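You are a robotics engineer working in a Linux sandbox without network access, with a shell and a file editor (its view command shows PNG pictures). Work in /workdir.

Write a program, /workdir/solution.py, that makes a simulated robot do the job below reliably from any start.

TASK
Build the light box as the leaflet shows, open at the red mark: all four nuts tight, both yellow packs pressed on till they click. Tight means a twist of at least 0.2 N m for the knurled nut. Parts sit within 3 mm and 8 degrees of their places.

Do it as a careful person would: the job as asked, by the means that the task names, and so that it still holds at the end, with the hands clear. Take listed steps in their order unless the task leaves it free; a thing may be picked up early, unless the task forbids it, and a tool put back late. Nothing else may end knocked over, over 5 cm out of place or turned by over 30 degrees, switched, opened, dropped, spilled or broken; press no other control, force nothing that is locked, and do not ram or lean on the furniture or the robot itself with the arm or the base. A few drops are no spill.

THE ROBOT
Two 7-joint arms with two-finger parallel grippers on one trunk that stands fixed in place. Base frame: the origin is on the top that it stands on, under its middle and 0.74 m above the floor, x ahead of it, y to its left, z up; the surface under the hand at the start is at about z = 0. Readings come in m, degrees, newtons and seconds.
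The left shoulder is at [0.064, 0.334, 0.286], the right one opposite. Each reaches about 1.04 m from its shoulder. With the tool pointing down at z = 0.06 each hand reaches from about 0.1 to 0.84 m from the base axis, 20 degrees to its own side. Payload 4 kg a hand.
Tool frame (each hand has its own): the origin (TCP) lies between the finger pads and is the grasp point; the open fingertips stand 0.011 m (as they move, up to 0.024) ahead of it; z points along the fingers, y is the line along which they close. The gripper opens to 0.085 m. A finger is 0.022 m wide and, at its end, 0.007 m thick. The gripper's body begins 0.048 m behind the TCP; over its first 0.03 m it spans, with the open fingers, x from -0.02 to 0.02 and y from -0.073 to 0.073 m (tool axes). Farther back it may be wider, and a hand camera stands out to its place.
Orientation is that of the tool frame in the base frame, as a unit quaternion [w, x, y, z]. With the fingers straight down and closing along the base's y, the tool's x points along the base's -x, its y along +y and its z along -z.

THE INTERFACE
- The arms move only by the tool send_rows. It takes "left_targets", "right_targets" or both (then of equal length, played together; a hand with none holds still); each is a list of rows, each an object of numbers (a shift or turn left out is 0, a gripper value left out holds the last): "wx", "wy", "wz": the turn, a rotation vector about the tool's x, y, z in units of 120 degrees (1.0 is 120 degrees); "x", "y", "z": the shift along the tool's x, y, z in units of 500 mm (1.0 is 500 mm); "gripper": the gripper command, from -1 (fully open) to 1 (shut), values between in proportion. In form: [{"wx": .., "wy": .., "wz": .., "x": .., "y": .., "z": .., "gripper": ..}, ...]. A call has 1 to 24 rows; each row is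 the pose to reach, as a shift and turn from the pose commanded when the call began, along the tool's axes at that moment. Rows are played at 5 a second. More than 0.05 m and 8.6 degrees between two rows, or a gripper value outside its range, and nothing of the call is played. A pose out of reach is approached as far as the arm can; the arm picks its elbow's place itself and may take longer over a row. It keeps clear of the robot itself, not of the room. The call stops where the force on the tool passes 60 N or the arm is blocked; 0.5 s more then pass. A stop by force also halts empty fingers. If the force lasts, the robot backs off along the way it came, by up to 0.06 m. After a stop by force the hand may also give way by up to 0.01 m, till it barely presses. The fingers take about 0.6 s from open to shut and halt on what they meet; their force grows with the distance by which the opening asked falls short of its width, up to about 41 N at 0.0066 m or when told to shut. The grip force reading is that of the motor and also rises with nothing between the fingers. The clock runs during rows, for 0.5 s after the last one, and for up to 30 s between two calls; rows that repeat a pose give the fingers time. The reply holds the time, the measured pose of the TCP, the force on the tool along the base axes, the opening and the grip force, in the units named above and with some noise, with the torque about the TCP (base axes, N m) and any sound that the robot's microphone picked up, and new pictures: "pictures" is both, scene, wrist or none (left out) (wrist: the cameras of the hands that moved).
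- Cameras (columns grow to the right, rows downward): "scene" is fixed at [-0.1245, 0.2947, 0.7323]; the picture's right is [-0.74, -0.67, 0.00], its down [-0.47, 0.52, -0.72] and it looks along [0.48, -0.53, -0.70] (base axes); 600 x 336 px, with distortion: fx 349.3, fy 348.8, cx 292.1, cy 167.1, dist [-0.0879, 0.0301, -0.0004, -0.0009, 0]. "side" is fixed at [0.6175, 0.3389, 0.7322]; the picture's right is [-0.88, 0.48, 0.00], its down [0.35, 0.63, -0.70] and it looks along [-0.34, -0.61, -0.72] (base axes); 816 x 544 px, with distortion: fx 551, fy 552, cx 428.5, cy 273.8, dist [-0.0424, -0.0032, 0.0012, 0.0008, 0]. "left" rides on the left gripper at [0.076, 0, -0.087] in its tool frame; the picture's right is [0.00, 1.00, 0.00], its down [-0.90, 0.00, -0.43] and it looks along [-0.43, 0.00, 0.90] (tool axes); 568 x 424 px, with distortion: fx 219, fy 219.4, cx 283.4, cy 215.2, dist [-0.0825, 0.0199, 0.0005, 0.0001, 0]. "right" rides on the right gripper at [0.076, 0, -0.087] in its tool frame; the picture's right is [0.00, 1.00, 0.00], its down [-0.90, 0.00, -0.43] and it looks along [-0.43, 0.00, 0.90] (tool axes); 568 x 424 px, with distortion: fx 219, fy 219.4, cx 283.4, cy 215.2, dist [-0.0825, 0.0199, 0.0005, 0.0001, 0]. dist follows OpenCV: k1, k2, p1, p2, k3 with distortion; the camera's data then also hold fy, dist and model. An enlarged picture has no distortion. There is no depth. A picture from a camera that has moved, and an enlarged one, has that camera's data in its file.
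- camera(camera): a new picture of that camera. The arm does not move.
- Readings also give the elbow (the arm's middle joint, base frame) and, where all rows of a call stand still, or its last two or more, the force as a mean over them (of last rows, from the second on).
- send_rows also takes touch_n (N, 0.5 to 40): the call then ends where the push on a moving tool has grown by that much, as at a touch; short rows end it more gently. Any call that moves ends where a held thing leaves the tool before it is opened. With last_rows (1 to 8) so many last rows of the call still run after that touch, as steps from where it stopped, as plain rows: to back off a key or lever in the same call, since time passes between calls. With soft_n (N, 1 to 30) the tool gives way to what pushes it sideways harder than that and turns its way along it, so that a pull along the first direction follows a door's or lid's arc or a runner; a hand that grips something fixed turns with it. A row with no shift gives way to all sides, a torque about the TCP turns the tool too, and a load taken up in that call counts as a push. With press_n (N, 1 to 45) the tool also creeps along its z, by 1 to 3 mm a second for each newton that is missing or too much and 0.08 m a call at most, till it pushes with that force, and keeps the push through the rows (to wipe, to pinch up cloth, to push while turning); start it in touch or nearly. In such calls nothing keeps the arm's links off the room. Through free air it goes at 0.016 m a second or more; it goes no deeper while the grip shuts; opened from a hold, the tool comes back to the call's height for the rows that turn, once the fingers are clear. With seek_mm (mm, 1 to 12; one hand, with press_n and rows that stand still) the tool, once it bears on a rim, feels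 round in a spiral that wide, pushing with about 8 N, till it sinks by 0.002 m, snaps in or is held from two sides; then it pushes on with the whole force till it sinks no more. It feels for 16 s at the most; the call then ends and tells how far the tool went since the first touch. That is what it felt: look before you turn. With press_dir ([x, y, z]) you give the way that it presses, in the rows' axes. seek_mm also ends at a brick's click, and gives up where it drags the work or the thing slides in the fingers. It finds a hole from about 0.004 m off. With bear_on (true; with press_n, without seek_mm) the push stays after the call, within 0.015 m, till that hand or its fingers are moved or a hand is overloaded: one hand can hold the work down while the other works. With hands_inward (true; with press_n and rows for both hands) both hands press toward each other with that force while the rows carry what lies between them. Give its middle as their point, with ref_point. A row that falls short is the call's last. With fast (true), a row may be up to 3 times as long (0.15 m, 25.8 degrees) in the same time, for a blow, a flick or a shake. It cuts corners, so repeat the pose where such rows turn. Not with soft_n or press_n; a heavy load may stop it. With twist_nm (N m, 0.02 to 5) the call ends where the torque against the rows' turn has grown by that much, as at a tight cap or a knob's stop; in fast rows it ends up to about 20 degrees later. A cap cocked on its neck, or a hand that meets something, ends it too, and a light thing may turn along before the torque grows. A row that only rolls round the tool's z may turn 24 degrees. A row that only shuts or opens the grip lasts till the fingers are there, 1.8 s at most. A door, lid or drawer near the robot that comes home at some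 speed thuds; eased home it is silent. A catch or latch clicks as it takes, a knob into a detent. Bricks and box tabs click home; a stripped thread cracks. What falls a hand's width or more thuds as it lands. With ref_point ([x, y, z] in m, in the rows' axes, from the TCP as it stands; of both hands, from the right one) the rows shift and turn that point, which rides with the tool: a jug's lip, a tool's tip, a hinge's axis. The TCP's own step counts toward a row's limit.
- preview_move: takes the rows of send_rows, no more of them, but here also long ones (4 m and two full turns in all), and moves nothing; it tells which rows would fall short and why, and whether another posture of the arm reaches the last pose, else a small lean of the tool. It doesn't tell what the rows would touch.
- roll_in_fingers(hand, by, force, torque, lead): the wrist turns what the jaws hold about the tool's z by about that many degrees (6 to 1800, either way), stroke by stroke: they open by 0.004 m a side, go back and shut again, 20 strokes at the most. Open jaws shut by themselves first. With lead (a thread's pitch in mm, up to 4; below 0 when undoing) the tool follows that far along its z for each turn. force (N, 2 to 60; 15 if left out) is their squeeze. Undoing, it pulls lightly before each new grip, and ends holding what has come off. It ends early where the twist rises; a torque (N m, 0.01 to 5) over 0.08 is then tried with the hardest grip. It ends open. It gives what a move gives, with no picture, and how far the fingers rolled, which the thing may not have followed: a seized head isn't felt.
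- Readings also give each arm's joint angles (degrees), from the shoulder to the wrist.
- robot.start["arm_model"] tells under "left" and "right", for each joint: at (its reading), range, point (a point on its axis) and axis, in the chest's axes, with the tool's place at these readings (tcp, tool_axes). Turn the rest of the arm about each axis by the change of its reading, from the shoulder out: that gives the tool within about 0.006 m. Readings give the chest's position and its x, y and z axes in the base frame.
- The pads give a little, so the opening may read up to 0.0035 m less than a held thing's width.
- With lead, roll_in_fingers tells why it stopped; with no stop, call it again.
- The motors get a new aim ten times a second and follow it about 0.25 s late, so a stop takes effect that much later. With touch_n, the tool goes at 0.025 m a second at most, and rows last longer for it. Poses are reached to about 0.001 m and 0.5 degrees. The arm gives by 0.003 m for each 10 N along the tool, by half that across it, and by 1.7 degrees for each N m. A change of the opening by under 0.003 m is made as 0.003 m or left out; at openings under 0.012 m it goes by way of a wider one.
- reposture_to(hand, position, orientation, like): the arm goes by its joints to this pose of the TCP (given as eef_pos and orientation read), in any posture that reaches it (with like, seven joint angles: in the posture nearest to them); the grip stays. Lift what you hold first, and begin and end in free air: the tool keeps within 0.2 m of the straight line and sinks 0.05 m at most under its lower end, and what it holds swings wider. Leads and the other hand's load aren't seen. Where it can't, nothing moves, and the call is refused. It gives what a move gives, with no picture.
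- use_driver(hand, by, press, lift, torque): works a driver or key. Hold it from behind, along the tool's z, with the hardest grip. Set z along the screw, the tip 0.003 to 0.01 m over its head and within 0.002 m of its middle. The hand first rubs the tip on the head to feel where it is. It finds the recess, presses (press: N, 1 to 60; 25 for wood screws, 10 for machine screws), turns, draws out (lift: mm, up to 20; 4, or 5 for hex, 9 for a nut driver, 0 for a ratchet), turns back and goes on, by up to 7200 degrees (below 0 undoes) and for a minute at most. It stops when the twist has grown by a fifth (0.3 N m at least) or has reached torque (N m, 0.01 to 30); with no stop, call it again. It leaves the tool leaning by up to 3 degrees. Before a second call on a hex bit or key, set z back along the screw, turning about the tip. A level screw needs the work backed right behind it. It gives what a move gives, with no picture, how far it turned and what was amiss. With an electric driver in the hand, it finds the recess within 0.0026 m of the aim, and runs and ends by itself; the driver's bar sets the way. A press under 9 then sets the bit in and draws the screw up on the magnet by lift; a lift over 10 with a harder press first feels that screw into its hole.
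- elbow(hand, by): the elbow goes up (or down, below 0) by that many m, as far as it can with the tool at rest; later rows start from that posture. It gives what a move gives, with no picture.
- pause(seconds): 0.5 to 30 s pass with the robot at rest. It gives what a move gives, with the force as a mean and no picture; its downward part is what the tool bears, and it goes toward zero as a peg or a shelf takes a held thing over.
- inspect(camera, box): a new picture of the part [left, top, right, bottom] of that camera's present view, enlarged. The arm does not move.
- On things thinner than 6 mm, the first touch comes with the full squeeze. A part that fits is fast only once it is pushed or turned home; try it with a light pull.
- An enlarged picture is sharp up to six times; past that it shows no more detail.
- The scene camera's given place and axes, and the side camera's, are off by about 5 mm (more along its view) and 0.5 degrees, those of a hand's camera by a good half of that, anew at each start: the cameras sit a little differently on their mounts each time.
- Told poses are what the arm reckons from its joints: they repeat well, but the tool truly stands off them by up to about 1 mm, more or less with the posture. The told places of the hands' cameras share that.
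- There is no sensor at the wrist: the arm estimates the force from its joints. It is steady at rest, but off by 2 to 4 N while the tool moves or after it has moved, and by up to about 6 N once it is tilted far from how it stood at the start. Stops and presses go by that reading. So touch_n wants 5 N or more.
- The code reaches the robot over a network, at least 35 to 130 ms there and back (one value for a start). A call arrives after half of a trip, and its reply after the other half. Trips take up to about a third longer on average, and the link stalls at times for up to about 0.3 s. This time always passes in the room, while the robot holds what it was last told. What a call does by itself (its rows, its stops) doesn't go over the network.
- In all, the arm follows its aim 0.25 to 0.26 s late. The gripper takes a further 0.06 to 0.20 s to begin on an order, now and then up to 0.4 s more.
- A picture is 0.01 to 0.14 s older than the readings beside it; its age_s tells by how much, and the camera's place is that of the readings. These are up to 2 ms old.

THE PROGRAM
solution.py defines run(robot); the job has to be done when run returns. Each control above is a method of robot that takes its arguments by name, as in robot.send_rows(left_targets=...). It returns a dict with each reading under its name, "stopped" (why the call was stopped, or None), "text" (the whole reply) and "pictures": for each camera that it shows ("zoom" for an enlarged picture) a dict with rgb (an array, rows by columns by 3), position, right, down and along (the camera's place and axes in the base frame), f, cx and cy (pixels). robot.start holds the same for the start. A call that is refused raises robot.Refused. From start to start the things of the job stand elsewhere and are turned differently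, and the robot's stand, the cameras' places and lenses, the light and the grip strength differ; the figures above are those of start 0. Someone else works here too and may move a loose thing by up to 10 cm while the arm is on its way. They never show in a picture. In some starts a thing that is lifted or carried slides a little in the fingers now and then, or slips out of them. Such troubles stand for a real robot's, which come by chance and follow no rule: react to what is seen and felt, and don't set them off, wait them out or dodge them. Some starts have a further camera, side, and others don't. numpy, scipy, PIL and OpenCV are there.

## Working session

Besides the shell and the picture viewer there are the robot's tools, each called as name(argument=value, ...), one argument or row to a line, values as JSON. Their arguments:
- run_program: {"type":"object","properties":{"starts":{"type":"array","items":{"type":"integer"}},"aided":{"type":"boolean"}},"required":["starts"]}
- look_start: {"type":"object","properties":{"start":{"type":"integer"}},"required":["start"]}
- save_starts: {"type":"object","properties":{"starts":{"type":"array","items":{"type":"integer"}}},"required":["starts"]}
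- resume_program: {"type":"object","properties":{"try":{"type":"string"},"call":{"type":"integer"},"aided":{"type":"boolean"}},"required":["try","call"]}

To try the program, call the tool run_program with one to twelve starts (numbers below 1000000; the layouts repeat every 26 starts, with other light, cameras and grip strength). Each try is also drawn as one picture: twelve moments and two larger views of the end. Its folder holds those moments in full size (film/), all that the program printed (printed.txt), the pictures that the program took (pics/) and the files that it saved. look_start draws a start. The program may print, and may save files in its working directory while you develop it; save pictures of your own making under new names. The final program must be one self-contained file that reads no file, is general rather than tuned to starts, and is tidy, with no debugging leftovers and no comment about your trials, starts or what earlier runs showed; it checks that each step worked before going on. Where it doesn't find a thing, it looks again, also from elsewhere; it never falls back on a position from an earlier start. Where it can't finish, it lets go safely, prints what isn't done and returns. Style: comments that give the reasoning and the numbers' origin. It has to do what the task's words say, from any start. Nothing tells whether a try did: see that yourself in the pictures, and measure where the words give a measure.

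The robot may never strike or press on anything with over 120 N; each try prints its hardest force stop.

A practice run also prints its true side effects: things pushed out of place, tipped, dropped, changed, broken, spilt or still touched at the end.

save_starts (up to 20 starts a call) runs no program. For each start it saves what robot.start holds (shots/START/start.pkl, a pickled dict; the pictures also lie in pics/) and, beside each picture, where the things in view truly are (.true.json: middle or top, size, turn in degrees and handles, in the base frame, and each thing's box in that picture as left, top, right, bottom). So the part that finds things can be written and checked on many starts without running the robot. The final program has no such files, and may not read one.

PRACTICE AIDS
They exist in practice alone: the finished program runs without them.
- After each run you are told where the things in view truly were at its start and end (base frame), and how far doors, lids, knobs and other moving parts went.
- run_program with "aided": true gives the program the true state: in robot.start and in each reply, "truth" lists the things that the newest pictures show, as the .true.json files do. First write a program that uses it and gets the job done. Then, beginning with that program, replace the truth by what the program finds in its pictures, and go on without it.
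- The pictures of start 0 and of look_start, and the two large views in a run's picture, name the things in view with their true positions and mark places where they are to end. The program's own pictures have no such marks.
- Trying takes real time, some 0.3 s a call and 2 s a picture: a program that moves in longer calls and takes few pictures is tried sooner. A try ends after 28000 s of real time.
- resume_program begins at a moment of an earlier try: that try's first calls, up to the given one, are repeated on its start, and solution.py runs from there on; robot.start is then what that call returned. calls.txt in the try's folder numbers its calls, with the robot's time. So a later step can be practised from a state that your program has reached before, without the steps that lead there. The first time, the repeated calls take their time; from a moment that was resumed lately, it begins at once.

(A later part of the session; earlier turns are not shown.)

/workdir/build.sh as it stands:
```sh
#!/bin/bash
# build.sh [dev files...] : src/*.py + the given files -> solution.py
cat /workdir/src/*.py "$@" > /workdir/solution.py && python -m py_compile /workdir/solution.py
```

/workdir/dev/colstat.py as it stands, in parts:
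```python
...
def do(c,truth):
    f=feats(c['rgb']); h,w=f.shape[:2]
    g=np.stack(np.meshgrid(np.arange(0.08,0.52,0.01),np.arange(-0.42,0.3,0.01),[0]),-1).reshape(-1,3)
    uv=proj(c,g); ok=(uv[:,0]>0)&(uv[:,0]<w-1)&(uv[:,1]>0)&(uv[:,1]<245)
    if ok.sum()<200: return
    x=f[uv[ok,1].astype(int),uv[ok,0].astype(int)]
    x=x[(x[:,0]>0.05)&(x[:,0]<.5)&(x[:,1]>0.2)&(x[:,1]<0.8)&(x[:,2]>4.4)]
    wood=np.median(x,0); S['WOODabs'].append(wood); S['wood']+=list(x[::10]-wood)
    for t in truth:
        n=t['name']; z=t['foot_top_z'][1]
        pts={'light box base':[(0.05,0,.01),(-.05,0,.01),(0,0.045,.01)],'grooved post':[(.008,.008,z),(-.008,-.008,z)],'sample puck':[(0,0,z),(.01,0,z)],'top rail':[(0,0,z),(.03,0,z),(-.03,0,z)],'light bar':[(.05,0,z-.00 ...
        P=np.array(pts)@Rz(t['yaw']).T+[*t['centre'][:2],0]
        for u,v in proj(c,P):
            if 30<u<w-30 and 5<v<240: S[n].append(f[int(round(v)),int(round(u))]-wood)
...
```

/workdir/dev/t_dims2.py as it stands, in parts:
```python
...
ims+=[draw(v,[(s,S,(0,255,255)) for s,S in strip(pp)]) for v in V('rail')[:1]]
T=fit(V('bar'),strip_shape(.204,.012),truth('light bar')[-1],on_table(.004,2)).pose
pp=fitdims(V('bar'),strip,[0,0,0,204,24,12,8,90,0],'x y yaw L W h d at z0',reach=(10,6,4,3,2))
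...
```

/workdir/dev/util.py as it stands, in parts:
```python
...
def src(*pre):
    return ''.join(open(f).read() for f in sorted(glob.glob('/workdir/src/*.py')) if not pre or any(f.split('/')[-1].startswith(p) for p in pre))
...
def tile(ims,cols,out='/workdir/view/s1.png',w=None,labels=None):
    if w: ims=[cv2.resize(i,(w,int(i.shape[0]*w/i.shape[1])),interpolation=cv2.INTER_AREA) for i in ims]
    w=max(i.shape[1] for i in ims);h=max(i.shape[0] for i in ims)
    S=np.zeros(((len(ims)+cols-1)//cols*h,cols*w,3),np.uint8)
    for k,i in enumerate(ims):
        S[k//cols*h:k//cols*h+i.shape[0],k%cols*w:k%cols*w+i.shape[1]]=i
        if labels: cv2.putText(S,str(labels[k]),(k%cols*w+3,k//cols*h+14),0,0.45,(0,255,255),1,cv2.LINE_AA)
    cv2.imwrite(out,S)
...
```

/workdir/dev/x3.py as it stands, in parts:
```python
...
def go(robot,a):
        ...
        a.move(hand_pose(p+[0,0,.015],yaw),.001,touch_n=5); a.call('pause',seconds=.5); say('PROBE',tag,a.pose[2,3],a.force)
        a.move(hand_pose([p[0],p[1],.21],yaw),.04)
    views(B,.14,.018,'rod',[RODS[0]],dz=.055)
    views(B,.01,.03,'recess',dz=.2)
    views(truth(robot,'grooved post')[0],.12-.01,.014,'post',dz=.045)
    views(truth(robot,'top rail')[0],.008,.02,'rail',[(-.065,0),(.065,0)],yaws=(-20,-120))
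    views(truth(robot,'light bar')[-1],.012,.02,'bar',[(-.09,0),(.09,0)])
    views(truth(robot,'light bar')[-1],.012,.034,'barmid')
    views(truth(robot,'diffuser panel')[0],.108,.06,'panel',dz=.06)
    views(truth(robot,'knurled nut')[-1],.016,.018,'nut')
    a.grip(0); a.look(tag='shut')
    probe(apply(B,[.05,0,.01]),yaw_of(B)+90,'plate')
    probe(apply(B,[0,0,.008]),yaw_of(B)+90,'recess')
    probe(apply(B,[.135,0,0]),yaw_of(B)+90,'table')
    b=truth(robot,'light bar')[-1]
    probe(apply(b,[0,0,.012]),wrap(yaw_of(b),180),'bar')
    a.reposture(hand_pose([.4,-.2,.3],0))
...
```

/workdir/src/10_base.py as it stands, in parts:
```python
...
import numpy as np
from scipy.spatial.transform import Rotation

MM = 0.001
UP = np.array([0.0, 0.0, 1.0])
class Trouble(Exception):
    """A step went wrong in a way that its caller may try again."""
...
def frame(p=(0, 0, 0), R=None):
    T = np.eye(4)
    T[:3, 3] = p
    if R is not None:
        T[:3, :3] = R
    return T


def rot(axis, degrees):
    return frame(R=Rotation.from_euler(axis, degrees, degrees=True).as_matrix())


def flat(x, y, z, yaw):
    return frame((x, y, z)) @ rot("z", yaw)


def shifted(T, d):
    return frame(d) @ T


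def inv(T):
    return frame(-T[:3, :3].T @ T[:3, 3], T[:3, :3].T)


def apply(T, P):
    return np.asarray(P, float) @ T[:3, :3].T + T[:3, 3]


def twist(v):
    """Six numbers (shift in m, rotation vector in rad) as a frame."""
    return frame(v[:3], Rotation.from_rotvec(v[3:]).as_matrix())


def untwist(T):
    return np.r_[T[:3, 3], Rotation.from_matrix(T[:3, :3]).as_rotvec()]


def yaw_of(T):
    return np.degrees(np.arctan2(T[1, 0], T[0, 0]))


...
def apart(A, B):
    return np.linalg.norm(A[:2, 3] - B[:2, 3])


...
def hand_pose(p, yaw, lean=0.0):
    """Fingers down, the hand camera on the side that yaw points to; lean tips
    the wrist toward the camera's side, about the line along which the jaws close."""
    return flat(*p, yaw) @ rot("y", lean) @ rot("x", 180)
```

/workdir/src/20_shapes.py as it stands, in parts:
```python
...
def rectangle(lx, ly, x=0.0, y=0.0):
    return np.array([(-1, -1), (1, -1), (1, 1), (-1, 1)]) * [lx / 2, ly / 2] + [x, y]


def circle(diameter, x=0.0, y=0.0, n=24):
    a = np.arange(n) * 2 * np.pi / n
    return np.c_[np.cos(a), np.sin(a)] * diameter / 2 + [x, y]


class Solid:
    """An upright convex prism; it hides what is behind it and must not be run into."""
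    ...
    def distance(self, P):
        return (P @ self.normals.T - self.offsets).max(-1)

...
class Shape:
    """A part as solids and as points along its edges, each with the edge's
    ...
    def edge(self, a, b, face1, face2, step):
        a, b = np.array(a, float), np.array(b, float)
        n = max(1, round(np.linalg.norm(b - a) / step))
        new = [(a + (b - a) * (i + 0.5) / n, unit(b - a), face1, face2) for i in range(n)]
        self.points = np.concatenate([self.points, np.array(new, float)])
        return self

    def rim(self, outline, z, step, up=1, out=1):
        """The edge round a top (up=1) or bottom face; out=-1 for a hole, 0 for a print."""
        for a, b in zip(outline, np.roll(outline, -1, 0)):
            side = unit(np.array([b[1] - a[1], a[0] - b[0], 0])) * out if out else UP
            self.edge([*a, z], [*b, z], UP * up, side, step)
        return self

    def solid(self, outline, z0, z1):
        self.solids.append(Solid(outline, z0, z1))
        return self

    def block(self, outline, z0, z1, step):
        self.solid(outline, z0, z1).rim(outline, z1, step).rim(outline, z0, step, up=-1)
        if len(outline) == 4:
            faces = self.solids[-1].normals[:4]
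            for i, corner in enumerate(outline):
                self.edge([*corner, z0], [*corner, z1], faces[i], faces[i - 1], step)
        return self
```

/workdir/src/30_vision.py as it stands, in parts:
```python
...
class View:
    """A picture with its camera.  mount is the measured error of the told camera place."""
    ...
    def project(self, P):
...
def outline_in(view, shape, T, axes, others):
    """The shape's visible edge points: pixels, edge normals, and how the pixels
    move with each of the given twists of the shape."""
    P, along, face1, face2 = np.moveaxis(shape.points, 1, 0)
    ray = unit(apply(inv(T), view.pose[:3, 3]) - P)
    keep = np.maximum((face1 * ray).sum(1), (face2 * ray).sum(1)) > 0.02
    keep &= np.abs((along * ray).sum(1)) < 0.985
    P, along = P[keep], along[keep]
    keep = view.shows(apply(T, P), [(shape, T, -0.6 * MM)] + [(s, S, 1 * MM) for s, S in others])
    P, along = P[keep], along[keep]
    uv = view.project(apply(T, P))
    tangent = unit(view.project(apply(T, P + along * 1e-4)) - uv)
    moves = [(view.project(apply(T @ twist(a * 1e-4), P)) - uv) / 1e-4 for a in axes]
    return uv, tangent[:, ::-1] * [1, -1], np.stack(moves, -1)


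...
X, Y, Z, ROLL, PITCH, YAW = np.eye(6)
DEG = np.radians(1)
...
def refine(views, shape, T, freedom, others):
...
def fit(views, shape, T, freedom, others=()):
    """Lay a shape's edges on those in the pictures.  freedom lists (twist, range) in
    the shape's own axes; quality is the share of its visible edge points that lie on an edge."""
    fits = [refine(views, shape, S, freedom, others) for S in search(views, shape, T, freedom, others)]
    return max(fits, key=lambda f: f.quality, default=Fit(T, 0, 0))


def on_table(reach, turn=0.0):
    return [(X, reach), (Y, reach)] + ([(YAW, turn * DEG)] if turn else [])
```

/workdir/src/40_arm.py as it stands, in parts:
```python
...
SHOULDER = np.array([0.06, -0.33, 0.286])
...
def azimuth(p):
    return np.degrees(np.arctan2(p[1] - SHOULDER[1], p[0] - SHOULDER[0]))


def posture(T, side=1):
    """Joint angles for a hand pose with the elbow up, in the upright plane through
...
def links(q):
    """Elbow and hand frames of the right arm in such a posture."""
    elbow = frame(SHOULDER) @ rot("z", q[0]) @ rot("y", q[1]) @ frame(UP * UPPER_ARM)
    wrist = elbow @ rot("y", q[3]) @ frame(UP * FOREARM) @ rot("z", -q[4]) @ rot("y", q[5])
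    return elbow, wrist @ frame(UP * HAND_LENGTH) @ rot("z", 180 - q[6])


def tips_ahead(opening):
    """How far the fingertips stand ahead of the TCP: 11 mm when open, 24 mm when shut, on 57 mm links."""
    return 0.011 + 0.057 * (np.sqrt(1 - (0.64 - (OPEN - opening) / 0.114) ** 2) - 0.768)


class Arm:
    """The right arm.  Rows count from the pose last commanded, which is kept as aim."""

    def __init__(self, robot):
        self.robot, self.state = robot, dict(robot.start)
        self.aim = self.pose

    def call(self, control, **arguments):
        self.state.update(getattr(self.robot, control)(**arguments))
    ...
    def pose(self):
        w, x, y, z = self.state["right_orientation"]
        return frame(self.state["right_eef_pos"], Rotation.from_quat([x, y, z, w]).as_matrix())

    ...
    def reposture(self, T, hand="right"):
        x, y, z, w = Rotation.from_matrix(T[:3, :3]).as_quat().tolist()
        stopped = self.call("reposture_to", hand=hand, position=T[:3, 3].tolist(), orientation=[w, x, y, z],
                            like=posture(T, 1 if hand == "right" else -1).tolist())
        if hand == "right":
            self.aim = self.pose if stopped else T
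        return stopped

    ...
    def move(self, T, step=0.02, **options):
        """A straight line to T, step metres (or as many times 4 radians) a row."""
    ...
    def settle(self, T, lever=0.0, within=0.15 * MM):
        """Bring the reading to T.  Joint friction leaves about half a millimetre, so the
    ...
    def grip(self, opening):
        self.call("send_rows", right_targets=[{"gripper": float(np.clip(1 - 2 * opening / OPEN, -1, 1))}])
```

View /workdir/view/s1.png

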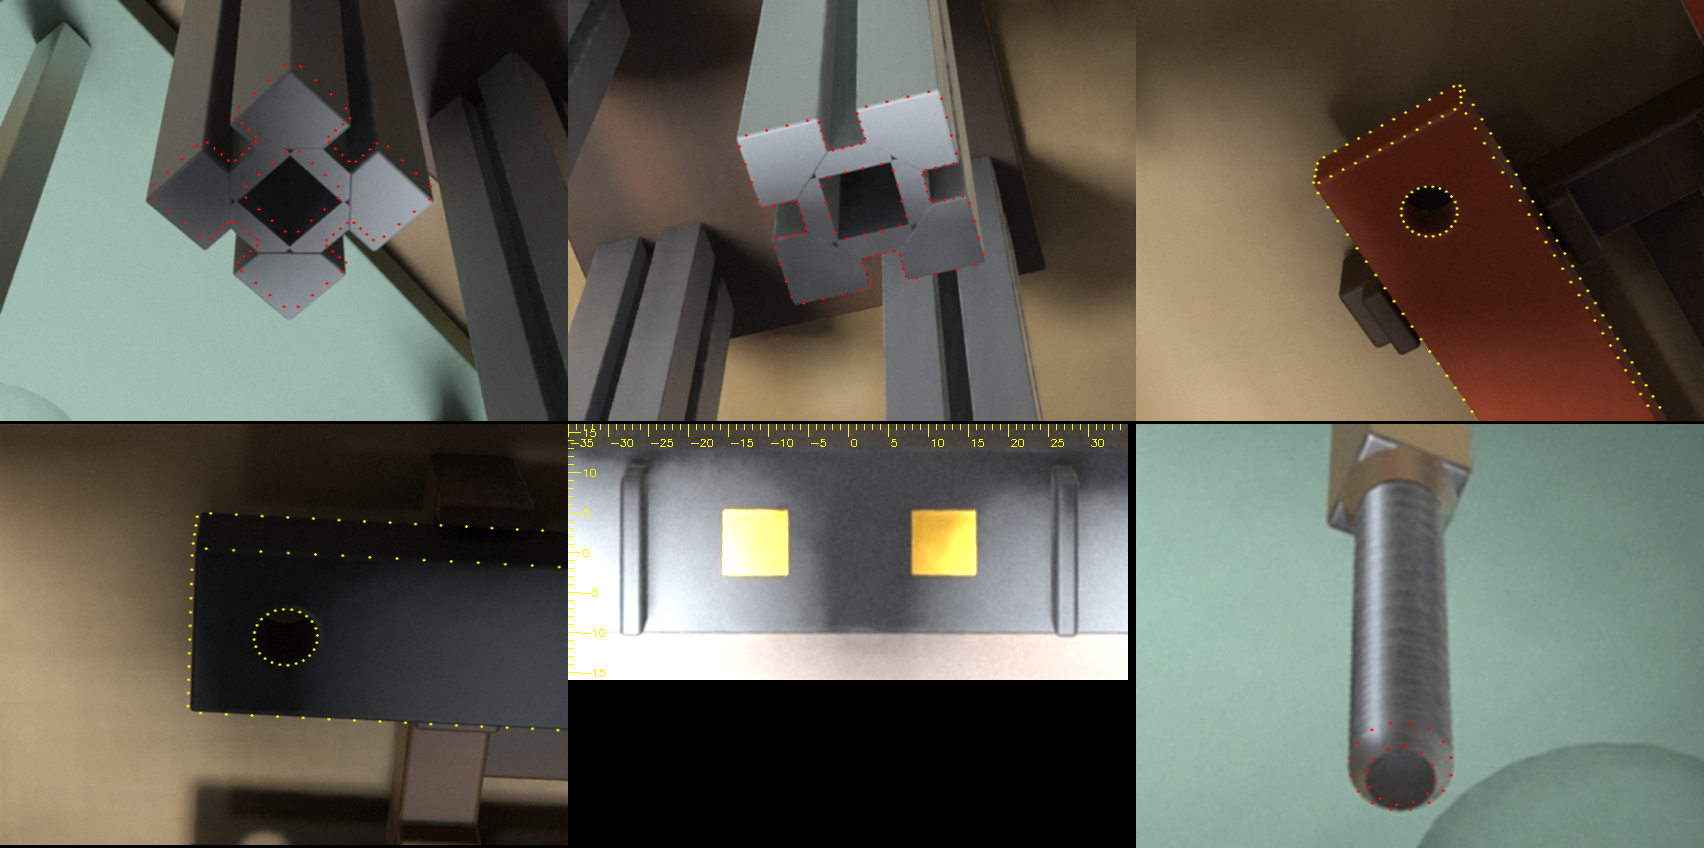

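```bash
cd /workdir && python - <<'E'
s=open('src/20_shapes.py').read()
a=s.index('    def block(')
s=s[:a]+'''    def sides(self, outline, z0, z1, step):
        faces = Solid(outline, z0, z1).normals[:-2]
        for i, corner in enumerate(outline):
            self.edge([*corner, z0], [*corner, z1], faces[i], faces[i - 1], step)
        return self

    def block(self, outline, z0, z1, step):
        self.solid(outline, z0, z1).rim(outline, z1, step).rim(outline, z0, step, up=-1)
        return self.sides(outline, z0, z1, step)
'''
open('src/20_shapes.py','w').write(s)
s=open('src/30_vision.py').read()
s=s.replace('''    keep = np.maximum((face1 * ray).sum(1), (face2 * ray).sum(1)) > 0.02
''','''    a, b, bend = (face1 * ray).sum(1), (face2 * ray).sum(1), (face1 * face2).sum(1)
    # The facets of a round side show no edge except along its silhouette.
    keep = np.where((bend > 0.9) & (bend < 0.9999), a * b < 0, np.maximum(a, b) > 0.02)
''')
open('src/30_vision.py','w').write(s)
s=open('src/40_arm.py').read()
s=s.replace('''class Arm:''','''def hand_balls(opening):
    """The hand as balls (x, y, z, radius in the tool frame), sized from pictures of it."""
    h, t = opening / 2 / MM, tips_ahead(opening) / MM
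    half = [(x, h + 3.5, t - z, 4) for x in (-7, 0, 7) for z in (4, 12, 22, 32)]
    half += [(x, h + y, t - z, 9) for x in (-6, 6) for y, z in ((10, 42), (20, 54))]
    half += [(0, 50 + h / 4, -55, 14), (0, 50 + h / 4, -78, 14), (0, 30, -62, 21), (85, 10, -100, 28), (55, 25, -175, 30)]
    axis = [(0, 0, -z, 42) for z in (92, 120, 150)] + [(0, 0, -z, 50) for z in (190, 230, 270, 310)]
    return np.array(half + [(x, -y, z, r) for x, y, z, r in half] + axis + [(50, 0, -118, 22)]) * MM


class Arm:''')
open('src/40_arm.py','w').write(s)
E
cat > /tmp/a.py <<'E'
exec(open('/workdir/dev/util.py').read()); exec(src())
ims=[]
for k in range(26):
    s=pickle.load(open(f'shots/{k}/start.pkl','rb'))
    for cam in('side','scene'):
      if cam not in s['pictures']: continue
      v=View(s['pictures'][cam])
      for h in('left','right'):
        w,x,y,z=s[h+'_orientation'];T=frame(s[h+'_eef_pos'],Rotation.from_quat([x,y,z,w]).as_matrix())
        b=hand_balls(.085);P=apply(T,b[:,:3]);uv=v.project(P);d=apply(inv(v.pose),P)[:,2]
        c=v.project(apply(T,[0.02,0,-.07]))
        if (c>[100,90]).all() and (c<v.size-90).all() and len(ims)<6 and (cam=='side' or len(ims)%2):
            im=cv2.resize((v.rgb/255)**.6*255,None,fx=3,fy=3,interpolation=cv2.INTER_CUBIC)[...,::-1].clip(0,255).astype(np.uint8).copy()
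            for (u,vv),r,dd in zip(uv*3+1,b[:,3],d): cv2.circle(im,(int(u),int(vv)),int(3*r*v.focal[0]/dd),(0,255,255),1,cv2.LINE_AA)
            ims.append(im[int(c[1]*3-270):int(c[1]*3+270),int(c[0]*3-270):int(c[0]*3+270)])
tile(ims,3)
E
python /tmp/a.py
```

```text
(no output)
```

View /workdir/view/s1.png

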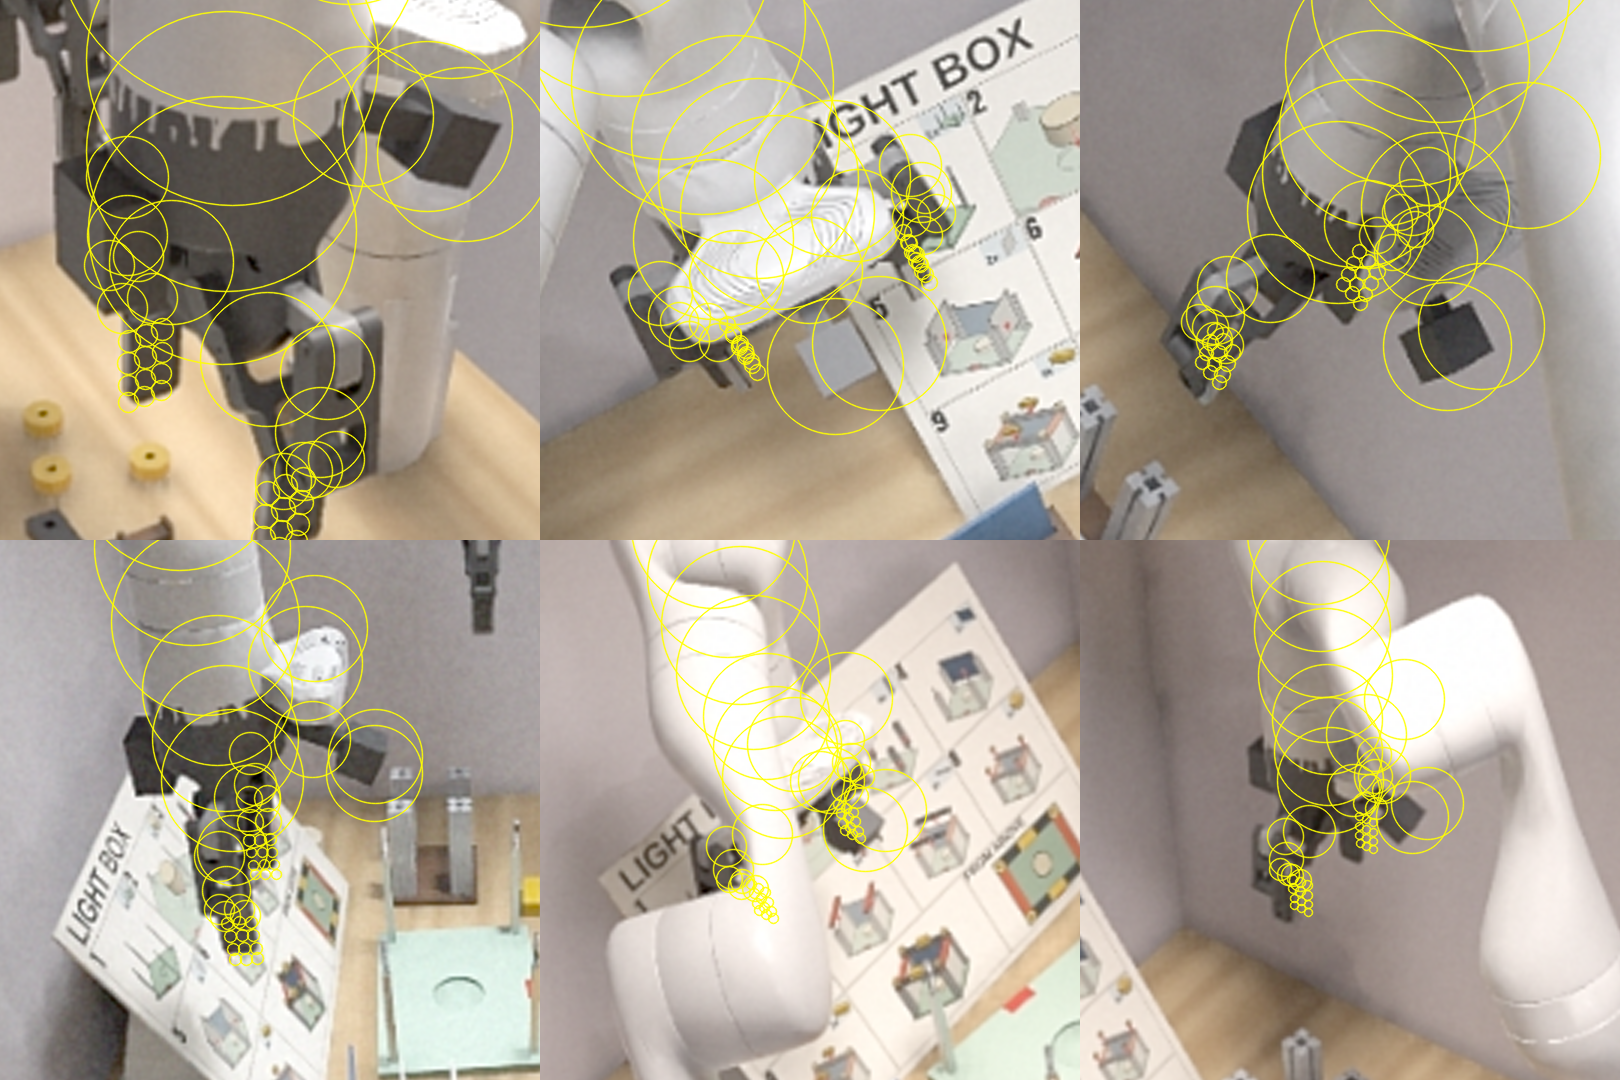

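```bash
cd /workdir && python - <<'E'
s=open('src/40_arm.py').read()
s=s.replace('''    half += [(0, 50 + h / 4, -55, 14), (0, 50 + h / 4, -78, 14), (0, 30, -62, 21), (85, 10, -100, 28), (55, 25, -175, 30)]
''','''    half += [(0, 50 + h / 4, -55, 14), (0, 50 + h / 4, -78, 14), (0, 30, -62, 21)]
    half += [(-42, 8, -112, 24), (55, 25, -175, 30)]
''').replace('[(50, 0, -118, 22)]','[(52, 0, -112, 18), (82, 0, -98, 23)]')
open('src/40_arm.py','w').write(s)
E
cat > src/25_parts.py <<'E'


# Sizes were measured in enlarged pictures, heights also by touch.  Edges are a little
# rounded, so that a block's outline looks half a millimetre smaller than the block.
ROUNDED = 0.5 * MM
PLATE, RECESS_FLOOR, ROD_TOP = 14 * MM, 8 * MM, 156 * MM
POST_TOP, RAIL_TOP, BAR_TOP = 124 * MM, 132 * MM, 144 * MM
RODS = rectangle(180 * MM, 130 * MM)


def box_shape(length, width, height, step):
    return Shape().block(rectangle(length - ROUNDED, width - ROUNDED), 0, height, step)


def round_shape(diameter, height):
    return Shape().block(circle(diameter, n=48), 0, height, 5 * MM)


def plate_shape():
    shape = box_shape(0.21, 0.16, PLATE, 6 * MM)
    for x, y in RODS:
        shape.solid(rectangle(8 * MM, 8 * MM, x, y), 0, ROD_TOP)
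    return shape


def rods_shape(places):
    """The rods' threaded ends: 6 mm thick, chamfered to 4 mm."""
    shape = Shape()
    for x, y in places:
        thread = circle(6 * MM, x, y)
        shape.solid(thread, 0, ROD_TOP - 1.5 * MM).sides(thread, POST_TOP, ROD_TOP - 1.5 * MM, MM)
        shape.rim(circle(4 * MM, x, y), ROD_TOP, MM)
    return shape


def post_shape():
    half, groove, core, height = 12 * MM, 2.25 * MM, 7.6 * MM, 110 * MM
    side = np.array([(-half, -half), (-groove, -half), (-groove, -core), (groove, -core), (groove, -half)])
    section = np.vstack([side @ rot("z", -a)[:2, :2] for a in (0, 90, 180, 270)])
    shape = Shape().solid(rectangle(2 * half, 2 * half), 0, height)
    shape.rim(section, height, 1.5 * MM).rim(rectangle(8.7 * MM, 8.7 * MM), height, 1.5 * MM, out=-1)
    shape.rim(section, 0, 1.5 * MM, up=-1)
    faces = shape.solids[0].normals[:4]
    for i in range(4):
        for k, other in ((0, faces[i - 1]), (1, faces[i]), (4, faces[i])):
            shape.edge([*section[5 * i + k], 0], [*section[5 * i + k], height], faces[i], other, 6 * MM)
    return shape


def strip_shape(length, height):
    shape = box_shape(length, 24 * MM, height, 3 * MM)
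    for x in (-1, 1):
        shape.rim(circle(8 * MM, x * (length / 2 - 12 * MM), n=16), height, MM, out=-1)
    return shape


def bar_shape():
    shape = strip_shape(204 * MM, 12 * MM)
    for x in (-1, 1):
        shape.rim(rectangle(8 * MM, 8 * MM, x * 12 * MM), 12 * MM, MM, out=0)
    return shape


def nut_shape():
    return round_shape(26 * MM, 16 * MM).rim(circle(8 * MM, n=16), 16 * MM, MM, out=-1)


class Kind:
    """A kind of part.  It looks the same after a turn by symmetry (a fine step stands for
    round); it is gripped across its width, bite below its top, with the jaws open by spare
    a side, and at one of offsets along its length."""

    def __init__(self, name, shape, size, symmetry, bite, spare, offsets=(0,)):
        self.name, self.shape, self.symmetry = name, shape, symmetry
        self.length, self.width, self.height = np.array(size) * MM
        self.bite, self.offsets = bite * MM, np.array(offsets) * MM
        self.opening = self.width + 2 * spare * MM
        self.round = symmetry < 90
        self.corners = np.array([(x, y, z) for x, y in rectangle(self.length, self.width) for z in (0, self.height)])

    def grasp(self, lean, offset):
        """The hand in the part's frame.  It leans about a point 8 mm behind the fingertips,
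        which goes up so that the corners of the 22 mm wide fingers come no lower."""
        a = np.radians(lean)
        z = self.height - self.bite + 8 * MM * np.cos(a) + 11 * MM * abs(np.sin(a))
        return hand_pose([offset, 0, z], 0, lean) @ frame([0, 0, 8 * MM - tips_ahead(self.width)])


PUCK = Kind("puck", round_shape(0.05, 0.024), (50, 50, 24), 15, 15, 7)
POST = Kind("post", post_shape(), (24, 24, 110), 90, 26, 7)
BACKDROP = Kind("backdrop", box_shape(0.164, 0.0033, 0.108, 2 * MM), (164, 3, 108), 180, 28, 9, (20,))
DIFFUSER = Kind("diffuser", box_shape(0.114, 0.0033, 0.108, 2 * MM), (114, 3, 108), 180, 28, 9)
RAIL = Kind("rail", strip_shape(0.154, 0.008), (154, 24, 8), 180, 7.5, 5)
BAR = Kind("light bar", bar_shape(), (204, 24, 12), 180, 10, 5, (0, -20, 20, -42, 42))
NUT = Kind("nut", nut_shape(), (26, 26, 16), 15, 13, 6)
PACK = Kind("pack", box_shape(0.05, 0.022, 0.016, 2 * MM), (50, 22, 16), 180, 12, 6)
BASE = plate_shape()
RECESS = Shape().rim(circle(51.5 * MM, n=48), PLATE, 5 * MM, out=-1)
E
cat > src/60_plan.py <<'E'


# ---------------------------------------------------------------- planning

CRUISE = 0.195  # hand and load cross the table above this: 35 mm over the finished box


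class Thing:
    def __init__(self, kind, pose):
        self.kind, self.pose = kind, pose


def raised(T, load=()):
    """T moved up until fingertips and load (points in the tool frame) are at cruising height."""
    lowest = apply(T, [(-0.011, 0, 0.024), (0.011, 0, 0.024), *load])[:, 2].min()
    return shifted(T, UP * max(CRUISE - lowest, 0))


def reachable(T):
    """Within the joints' ranges (elbow 2 to 145, wrist 117 and 175 degrees), with a margin."""
    q = posture(T)
    return 22 < q[3] < 141 and abs(q[5]) < 112 and abs(q[6]) < 166 and (abs(q[4]) < 60 or abs(q[5]) > 25)


class Room:
    """What the arm must not run into."""

    def __init__(self):
        # The robot's own parts: the right arm's column, the parked left arm, the camera mast.
        self.fixed = [Solid(circle(0.105, *SHOULDER[:2], n=12), 0, 0.34),
                      Solid(circle(0.15, SHOULDER[0], -SHOULDER[1], n=12), 0, 0.8),
                      Solid(circle(0.15, 0.03, 0, n=12), 0, 0.12),
                      Solid(circle(0.11, -0.02, 0, n=12), 0, 0.8)]
        self.base = None
        self.loose, self.built = [], []

    def bodies(self, but=None):
        """Shape and pose of each known part; built parts are kept in the base's frame."""
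        found = [(t.kind.shape, t.pose) for t in self.loose if t is not but]
        found += [(t.kind.shape, self.base @ t.pose) for t in self.built if t is not but]
        return found + ([] if self.base is None else [(BASE, self.base)])

    def clearance(self, poses, opening, load=(), but=None):
        """The least gap that hand, elbow and load leave at these hand poses."""
        balls = np.vstack([hand_balls(opening)] + [(*p, 0) for p in load])
        P = np.vstack([np.vstack([apply(T, balls[:, :3]), links(posture(T))[0][:3, 3]]) for T in poses])
        radius = np.tile(np.r_[balls[:, 3], 0.07], len(poses))
        gap = P[:, 2] + 0.02
        for solid in self.fixed:
            gap = np.minimum(gap, solid.distance(P))
        low = P[:, 2] - radius < CRUISE
        for shape, T in self.bodies(but):
            Q = apply(inv(T), P[low])
            for solid in shape.solids:
                gap[low] = np.minimum(gap[low], solid.distance(Q))
        return (gap - radius).min()

    def best_turn(self, kind, pose, grasp, but):
        """Of the poses that are the same to the part, the one where the hand can best
        come straight down to this grasp.  Returns a cost and that pose."""
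        best = np.inf, None
        load = apply(inv(grasp), kind.corners)
        for turn in range(0, 360, kind.symmetry):
            S = pose @ rot("z", turn)
            low, high = S @ grasp, raised(S @ grasp, load)
            cost = abs(posture(low)[6]) / 100
            if cost < best[0] and reachable(low) and reachable(high):
                way = [shifted(low, UP * z) for z in np.arange(0, high[2, 3] - low[2, 3] + 0.02, 0.02)]
                gap = self.clearance(way, kind.opening, but=but)
                cost += np.inf if gap < 2 * MM else 8 * max(1 - gap / (15 * MM), 0) ** 2
                if cost < best[0]:
                    best = cost, S
        return best

    def plan(self, thing, goal):
        """A grasp that suits both ends: (grasp, pose to take it at, pose to put it at), or None.
        The hand leans only as far as the arm's reach or an obstacle asks for."""
        best, kind = (np.inf, None), thing.kind
        grasps = [(abs(lean) / 8 + abs(offset - kind.offsets[0]) / 0.02, lean, offset)
                  for lean in range(-42, 43, 6) for offset in kind.offsets]
        for cost, lean, offset in sorted(grasps):
            if cost >= best[0]:
                break
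            grasp = kind.grasp(lean, offset)
            taking, source = self.best_turn(kind, thing.pose, grasp, thing)
            if cost + taking < best[0]:
                putting, target = self.best_turn(kind, goal, grasp, thing)
                if cost + taking + putting < best[0]:
                    best = cost + taking + putting, (grasp, source, target)
        return best[1]

    def way_is_clear(self, A, B, opening, load):
        a, b = posture(A), posture(B)
        poses = [links(a + (b - a) * t)[1] for t in np.linspace(0, 1, 19)]
        ends = self.clearance([A, B], opening, load)
        return self.clearance(poses, opening, load) >= min(12 * MM, ends - MM)
E
cat > src/70_job.py <<'E'


# ---------------------------------------------------------------- handling

def finger_shape(opening):
    """The fingers and their links, as far as they hide things from the hand camera."""
    shape, h, t = Shape(), opening / 2, tips_ahead(opening)
    for s in (-1, 1):
        shape.solid(rectangle(0.022, 0.008, 0, s * (h + 0.004)), t - 0.04, t)
        shape.solid(rectangle(0.03, 0.03, 0, s * (h + 0.015)), -0.06, t - 0.03)
    return shape.solid(rectangle(0.04, 0.14), -0.09, -0.046)


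def about(T, freedom):
    """Twists given in the frame T, as twists in the frame that T is given in."""
    return [(untwist(T @ twist(a * 1e-4) @ inv(T)) / 1e-4, r) for a, r in freedom]


class Worker:
    """Looks at things, takes them up and brings them to a place."""

    def __init__(self, robot):
        self.robot, self.arm, self.room = robot, Arm(robot), Room()
        self.wide = View(robot.start["pictures"]["right"])
        self.camera = inv(self.arm.pose) @ self.wide.told
        self.mount = np.eye(4)
        self.held = self.grasp = None

    def look(self, points=None, margin=8):
        """A picture by the hand camera, enlarged (6 times at most) to show these points."""
        hand = self.arm.pose
        if points is None:
            picture = self.robot.camera(camera="right")["pictures"]["right"]
        else:
            self.wide.told, self.wide.mount = hand @ self.camera, self.mount
            size = self.wide.size
            uv = np.clip(self.wide.project(points), 0, size)
            low, high = uv.min(0) - margin, uv.max(0) + margin
            half = np.clip(((high - low) / size).max(), 1 / 6, 1) * size / 2
            middle = np.clip((low + high) / 2, half, size - half)
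            box = np.rint(np.r_[middle - half, middle + half]).astype(int).tolist()
            picture = self.robot.inspect(camera="right", box=box)["pictures"]["zoom"]
        return View(picture, self.mount, hand, [(finger_shape(self.arm.opening), hand)])

    def load(self):
        return () if self.held is None else apply(inv(self.grasp), self.held.kind.corners)

    def rise(self):
        high = raised(self.arm.aim, self.load())
        if high[2, 3] > self.arm.aim[2, 3] + MM and self.arm.move(high, 0.03):
            raise Trouble("the hand was stopped on its way up")

    def travel(self, T):
        """Up to cruising height and across, by the joints, to above T."""
        self.rise()
        arm, load = self.arm, self.load()
        goal = raised(T, load)

        def midway(like):
            # Over the middle of the work place there is room to turn the wrist.
            return links([20, 8, 0, 105, 0, 67, posture(like)[6]])[1]

        for stops in ([goal], [midway(goal), goal], [midway(arm.aim), goal], [midway(arm.aim), midway(goal), goal]):
            if all(self.room.way_is_clear(A, B, arm.opening, load) for A, B in zip([arm.aim] + stops, stops)):
                try:
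                    if not any(arm.reposture(S) for S in stops):
                        return
                except self.robot.Refused:
                    pass
        raise Trouble("the arm found no free way")

    def calibrate(self):
        """The camera's error on its mount stays with the hand and the plate stays on the table,
        so views of the plate with the wrist turned four ways give both."""
        guess, corners = self.room.base, np.c_[rectangle(0.21, 0.16), [PLATE] * 4]
        views, seen = [], []
        for turn in (-135, -45, 45, 135):
            self.travel(hand_pose(guess[:3, 3], azimuth(guess[:3, 3]) + turn))
            view = self.look(apply(guess, corners), 14)
            rough = on_table(12 * MM, 3) + [(Z, 6 * MM)]
            found = refine([view], BASE, fit([view], BASE, guess, rough).pose, rough + [(ROLL, DEG), (PITCH, DEG)], ())
            if found.quality > 0.6:
                views.append(view)
                seen.append(view.project(apply(found.pose, corners)))
        if len(views) < 3:
            raise Trouble("the base can't be made out")

        def base(p):
            return guess @ twist(np.r_[p[6:8], 0, p[8:]])

        def misses(p):
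            for view in views:
                view.mount = twist(p[:6])
            pixels = [view.project(apply(base(p), corners)) - uv for view, uv in zip(views, seen)]
            # Corners are good to 0.2 px; the mount is off by about 3 mm and a quarter degree.
            return np.r_[np.ravel(pixels) / 0.2, p[:3] / (3 * MM), p[3:6] / (0.25 * DEG)]

        p = least_squares(misses, np.zeros(11), x_scale=1e-3).x
        self.mount, self.room.base = twist(p[:6]), flat(*base(p)[:2, 3], 0, yaw_of(base(p)))

    def measure(self, thing, reach, turn):
        """Look closely at a loose thing and renew its pose."""
        kind = thing.kind
        top = kind.corners[1::2] if kind.height > 0.05 else kind.corners
        view = self.look(np.vstack([apply(shifted(thing.pose, d), top) for d in
                                    np.c_[rectangle(2 * reach, 2 * reach), np.zeros(4)]]), 4)
        freedom = on_table(reach, 0 if kind.round else turn)
        if kind in (BACKDROP, DIFFUSER):
            freedom += about(frame(UP * kind.height), [(ROLL, 3 * DEG)])
        found = fit([view], kind.shape, thing.pose, freedom, self.room.bodies(thing))
        note("measure", view, kind, thing.pose, found)
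        if found.quality < 0.5:
            raise Trouble(f"the {kind.name} isn't where it was")
        thing.pose = found.pose

    def take(self, thing, grasp):
        arm, kind = self.arm, thing.kind

        def hand():
            # A panel leans in its slot; the jaws stand it upright over its foot.
            return flat(*thing.pose[:3, 3], yaw_of(thing.pose)) @ grasp

        self.rise()
        arm.grip(kind.opening)
        self.travel(hand())
        self.measure(thing, 8 * MM, 5)
        above = shifted(hand(), UP * (kind.bite + 0.03))
        if arm.move(above, 0.02):
            raise Trouble(f"the hand met something above the {kind.name}")
        self.measure(thing, 3 * MM, 2)
        arm.move(shifted(hand(), UP * (kind.bite + 0.005)), 0.01)
        if arm.move(hand(), 0.004, touch_n=8):
            raise Trouble(f"the fingers met something at the {kind.name}")
        arm.settle(hand(), 0.016, 0.3 * MM)
        arm.grip(0)
        if not -4.5 * MM < arm.opening - kind.width < 2 * MM:
            arm.grip(kind.opening)
            raise Trouble(f"the jaws didn't close on the {kind.name}")
        self.room.loose.remove(thing)
        self.held, self.grasp = thing, inv(flat(*thing.pose[:3, 3], yaw_of(thing.pose))) @ arm.pose
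        self.grasp = level_in_jaws(self.grasp, kind)
        arm.move(shifted(arm.aim, UP * 0.03), 0.008)

    def gauge(self, view=None):
        """Measure how the held part sits in the jaws."""
        kind, hand = self.held.kind, self.arm.pose
        guess = hand @ inv(self.grasp)
        view = view or self.look(apply(guess, kind.corners))
        pads = self.grasp @ frame(UP * 0.012)
        freedom = [(X, 2 * MM), (Y, MM)] + about(pads, [(PITCH, 2 * DEG)])
        found = fit([view], kind.shape, guess, freedom)
        note("gauge", view, kind, guess, found)
        fine = refine([view], kind.shape, found.pose, freedom + [(Z, 2 * MM), (ROLL, DEG)] + ([] if kind.round else [(YAW, DEG)]), ())
        note("gauge fine", view, kind, guess, fine)
        self.grasp = inv(found.pose) @ hand

    def release(self):
        kind = self.held.kind
        self.arm.grip(kind.opening)
        self.held = None


def level_in_jaws(grasp, kind):
    """The grasp once the pads have centred the part and laid its faces flat on themselves."""
    lean = np.degrees(np.arctan2(-grasp[0, 2], -grasp[2, 2]))
    return hand_pose([grasp[0, 3], 0, grasp[2, 3]], 0, lean)
E
sed -i 's/^from scipy.spatial.transform import Rotation/from scipy.optimize import least_squares\nfrom scipy.spatial.transform import Rotation/' src/10_base.py
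cat > dev/log.py <<'E'

# ---- development harness
import pickle,time,os,base64,zlib
LOG=[]; NCALL=[0]
def say(*a): open('log.txt','a').write(' '.join(str(np.round(x,4)) if isinstance(x,(float,np.ndarray)) else str(x) for x in a)+'\n')
def mm(v): return '('+' '.join('%.2f'%x for x in np.r_[v[:3]*1e3,np.degrees(v[3:])])+')'
def note(tag,view,kind,guess,found):
    shape=getattr(kind,'shape',kind); name=getattr(kind,'name','')
    n=len(LOG); LOG.append(1)
    say('  FIT',n,tag,name,'q %.2f n %d'%(found.quality,found.count),mm(untwist(inv(guess)@found.pose)))
    im=np.ascontiguousarray(np.clip(view.rgb[...,::-1],0,255).astype(np.uint8))
    uv,_,_=outline_in(view,shape,found.pose,np.eye(6)[:1],[])
    for u,v in uv: cv2.circle(im,(int(u*8),int(v*8)),7,(255,0,255),-1,cv2.LINE_AA,3)
    os.makedirs('fits',exist_ok=True); cv2.putText(im,f'{n} {tag} {name} {found.quality:.2f}',(4,18),0,.6,(0,255,255),2); cv2.imwrite(f'fits/{n:03d}.jpg',im)
    v=View.__new__(View); v.__dict__.update(view.__dict__); v.rgb=getattr(view,'number',None); v._slopes={}
    pickle.dump((tag,name,v.__dict__|{'blockers':[(s.solids and [(o.normals,o.offsets) for o in s.solids],T) for s,T in v.blockers]},guess,found.pose),open(f'fits/{n:03d}.pkl','wb'))
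class Spy:
    def __init__(s,robot): s.r=robot; s.start=robot.start; s.Refused=robot.Refused
    def __getattr__(s,c):
        def call(**k):
            NCALL[0]+=1
            try: t=getattr(s.r,c)(**k)
            except s.Refused as e: say(NCALL[0],c,'REFUSED',e); raise
            if c in('camera','inspect','preview_move'):
                for p in t['pictures'].values(): p['number']=NCALL[0]
                return t
            rows=k.get('right_targets',[])
            o={a:(round(b,4) if isinstance(b,float) else b) for a,b in k.items() if a not in('right_targets','like','position','orientation','hand')}
            extra=t['text'] if c=='roll_in_fingers' or 'seek_mm' in k else ''
            extra=' '.join(l for l in extra.split('\n') if not l.startswith(('left','right','chest','clock')))
            snd=[f'{a}={b}' for a,b in t.items() if 'sound' in a or 'hear' in a]
            say(NCALL[0],c[:4],len(rows),o or '','t',t['clock'],'p',' '.join('%.1f'%(x*1e3) for x in t['right_eef_pos']),'F',t['right_contact_force'],'T',t['right_wrist_torque'],'w %.1f'%(t['right_grip_width']*1e3),t['right_grip_force'],(t['stopped'] or '')[:110],*snd,extra)
            return t
        return call
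_vi=View.__init__
def _init(s,picture,*a,**k): _vi(s,picture,*a,**k); s.number=picture.get('number')
View.__init__=_init
KINDS={k.name:k for k in (PUCK,POST,BACKDROP,DIFFUSER,RAIL,BAR,NUT,PACK)}
def save(w,name):
    th=lambda t:None if t is None else (t.kind.name,t.pose)
    st=dict(call=NCALL[0],mount=w.mount,camera=w.camera,base=w.room.base,loose=[th(t) for t in w.room.loose],built=[th(t) for t in w.room.built],held=th(w.held),grasp=w.grasp,aim=w.arm.aim,
            wide={k:v for k,v in w.wide.__dict__.items() if k!='rgb'},fixed=[s.__dict__ for s in w.room.fixed],extra={k:v for k,v in w.room.__dict__.items() if k not in('base','loose','built','fixed')})
    os.makedirs('ck',exist_ok=True); pickle.dump(st,open(f'ck/{NCALL[0]}.pkl','wb')); say('CHECKPOINT',NCALL[0],name)
def make(cls,robot):
    if 'RESUME' not in globals(): return cls(Spy(robot))
    st=pickle.loads(zlib.decompress(base64.b64decode(RESUME))); NCALL[0]=st['call']
    spy=Spy(robot); r=robot.pause(seconds=.5); r2=robot.camera(camera='right'); NCALL[0]+=2
    spy.start={**robot.start,**r,'pictures':r2['pictures']}
    w=cls(spy); th=lambda t:None if t is None else Thing(KINDS[t[0]],t[1])
    w.mount,w.camera,w.room.base,w.grasp,w.arm.aim=st['mount'],st['camera'],st['base'],st['grasp'],st['aim']
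    w.room.loose=[th(t) for t in st['loose']]; w.room.built=[th(t) for t in st['built']]; w.held=th(st['held'])
    w.room.fixed=[]
    for d in st['fixed']: s=Solid.__new__(Solid); s.__dict__.update(d); w.room.fixed.append(s)
    w.room.__dict__.update(st['extra'])
    return w
def from_truth(w):
    names={'sample puck':PUCK,'grooved post':POST,'backdrop panel':BACKDROP,'diffuser panel':DIFFUSER,'top rail':RAIL,'light bar':BAR,'knurled nut':NUT}
    for t in w.robot.start['truth']:
        T=flat(*t['centre'][:2],t['centre'][2]-t['size'][2]/2,t['yaw'])
        if t['name']=='light box base': w.room.base=T
        elif t['name'] in names: w.room.loose.append(Thing(names[t['name']],T))
    y=w.room.base[1,3]-0.42
    w.room.fixed.append(Solid(rectangle(3,1,0,y-.5),0,2))
E
cat > dev/x4.py <<'E'
def step(w,kind,goal,k=0):
    th=[t for t in w.room.loose if t.kind is kind][k]
    t0=time.time(); grasp,th.pose,target=w.room.plan(th,w.room.base@goal); say('PLAN',kind.name,round(time.time()-t0,1),'lean',np.degrees(np.arctan2(-grasp[0,2],-grasp[2,2])))
    w.take(th,grasp); return th,inv(w.room.base)@target
def hover(w,goal,gap,side=0):
    H=shifted(w.room.base@goal@frame([0,side,0])@w.grasp,UP*gap); w.travel(H)
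    if w.arm.aim[2,3]>H[2,3]+MM: w.arm.move(H,.015)
def target(w,shape,pts,freedom,T=None):
    T=w.room.base if T is None else T
    v=w.look(apply(T,pts),10); others=[(w.held.kind.shape,w.arm.pose@inv(w.grasp))]+[b for b in w.room.bodies() if b[0] is not BASE and apart(b[1],T)>1e-4 or b[0] is not shape and b[0] is not BASE]
    f=fit([v],shape,T,freedom,others); note('target',v,shape,T,f); return f.pose
def run(robot):
    w=make(Worker,robot); a=w.arm
    a.reposture(hand_pose([0.3,0.55,0.36],40),'left'); from_truth(w)
    w.calibrate(); say('mount',mm(untwist(w.mount)),'base',w.room.base[:2,3],yaw_of(w.room.base)); save(w,'cal')
    th,goal=step(w,PUCK,frame(UP*RECESS_FLOOR))
    hover(w,goal,.075); w.gauge(); B=target(w,RECESS,np.c_[rectangle(.052,.052),[PLATE]*4],on_table(.003))
    H=B@goal@w.grasp; a.move(shifted(H,UP*.009),.01); a.settle(shifted(H,UP*.009),.024)
    a.move(shifted(a.aim,-UP*.011),.001,touch_n=6); say('short by',(a.pose[2,3]-H[2,3])*1e3); w.release(); w.room.built.append(Thing(PUCK,goal)); w.rise()
    for x,y in RODS:
        save(w,'post')
        th,goal=step(w,POST,frame([x,y,PLATE]))
        hover(w,goal,ROD_TOP-PLATE+.04); w.gauge()
        B=target(w,rods_shape([(x,y)]),[(x,y,ROD_TOP),(x,y,POST_TOP)],on_table(.003))
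        H=B@goal@w.grasp; top=shifted(H,UP*(ROD_TOP-PLATE+.003)); a.move(top,.01); a.settle(top,.11)
        A=a.aim; a.move(shifted(A,-UP*.045),.002,touch_n=7) or a.move(shifted(A,-UP*.147),.005,touch_n=10)
        say('short by',(a.pose[2,3]-H[2,3])*1e3); w.release(); w.room.built.append(Thing(POST,goal)); w.rise()
    save(w,'posts done')
E
./build.sh dev/log.py dev/x4.py
```

```text
(no output)
```

run_program(
  starts=[9],
  aided=true,
)

```text
start 9: the program ran to its end; ended at 208 s after 139 calls; force stops 0; side effects: none; picture: runs/011_start9/film.png
truly, at the start (base frame, m): light box base middle [0.415, -0.042, 0.078], turned -90.0 degrees; grooved post middle [0.471, -0.183, 0.065], turned -86.0 degrees; grooved post middle [0.476, -0.253, 0.065], turned -86.0 degrees; grooved post middle [0.407, -0.188, 0.065], turned -86.0 degrees; grooved post middle [0.413, -0.258, 0.065], turned -86.0 degrees; diffuser panel middle [0.378, 0.231, 0.059], turned -100.0 degrees; diffuser panel middle [0.417, 0.224, 0.059], turned -100.0 degrees; backdrop panel middle [0.456, 0.217, 0.059], turned -100.0 degrees; sample puck middle [0.507, -0.387, 0.012], turned -165.0 degrees; top rail middle [0.19, 0.212, 0.016], turned -92.0 degrees; light bar middle [0.238, -0.005, 0.02], turned -94.0 degrees; top rail middle [0.246, 0.21, 0.016], turned -92.0 degrees; light bar middle [0.292, -0.008, 0.02], turned -94.0 degrees; knurled nut middle [0.19, -0.179, 0.008], turned -151.0 degrees; knurled nut middle [0.077, -0.117, 0.008], turned 176.0 degrees; knurled nut middle [0.271, -0.219, 0.008], turned -174.0 degrees
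truly, at the end (base frame, m): light box base middle [0.415, -0.042, 0.078], turned -90.0 degrees; grooved post middle [0.35, 0.048, 0.069], turned -90.0 degrees; grooved post middle [0.35, -0.132, 0.069], turned -88.0 degrees; grooved post middle [0.417, -0.161, 0.025], turned -144.0 degrees; grooved post middle [0.481, 0.048, 0.069], turned -90.0 degrees; diffuser panel middle [0.378, 0.231, 0.059], turned -100.0 degrees; diffuser panel middle [0.417, 0.224, 0.059], turned -100.0 degrees; backdrop panel middle [0.456, 0.217, 0.059], turned -100.0 degrees; sample puck middle [0.415, -0.042, 0.02], turned -178.0 degrees; top rail middle [0.19, 0.212, 0.016], turned -92.0 degrees; light bar middle [0.238, -0.005, 0.02], turned -94.0 degrees; top rail middle [0.246, 0.21, 0.016], turned -92.0 degrees; light bar middle [0.292, -0.008, 0.02], turned -94.0 degrees; knurled nut middle [0.19, -0.179, 0.008], turned -151.0 degrees; knurled nut middle [0.077, -0.117, 0.008], turned 176.0 degrees; knurled nut middle [0.271, -0.219, 0.008], turned -174.0 degrees
```

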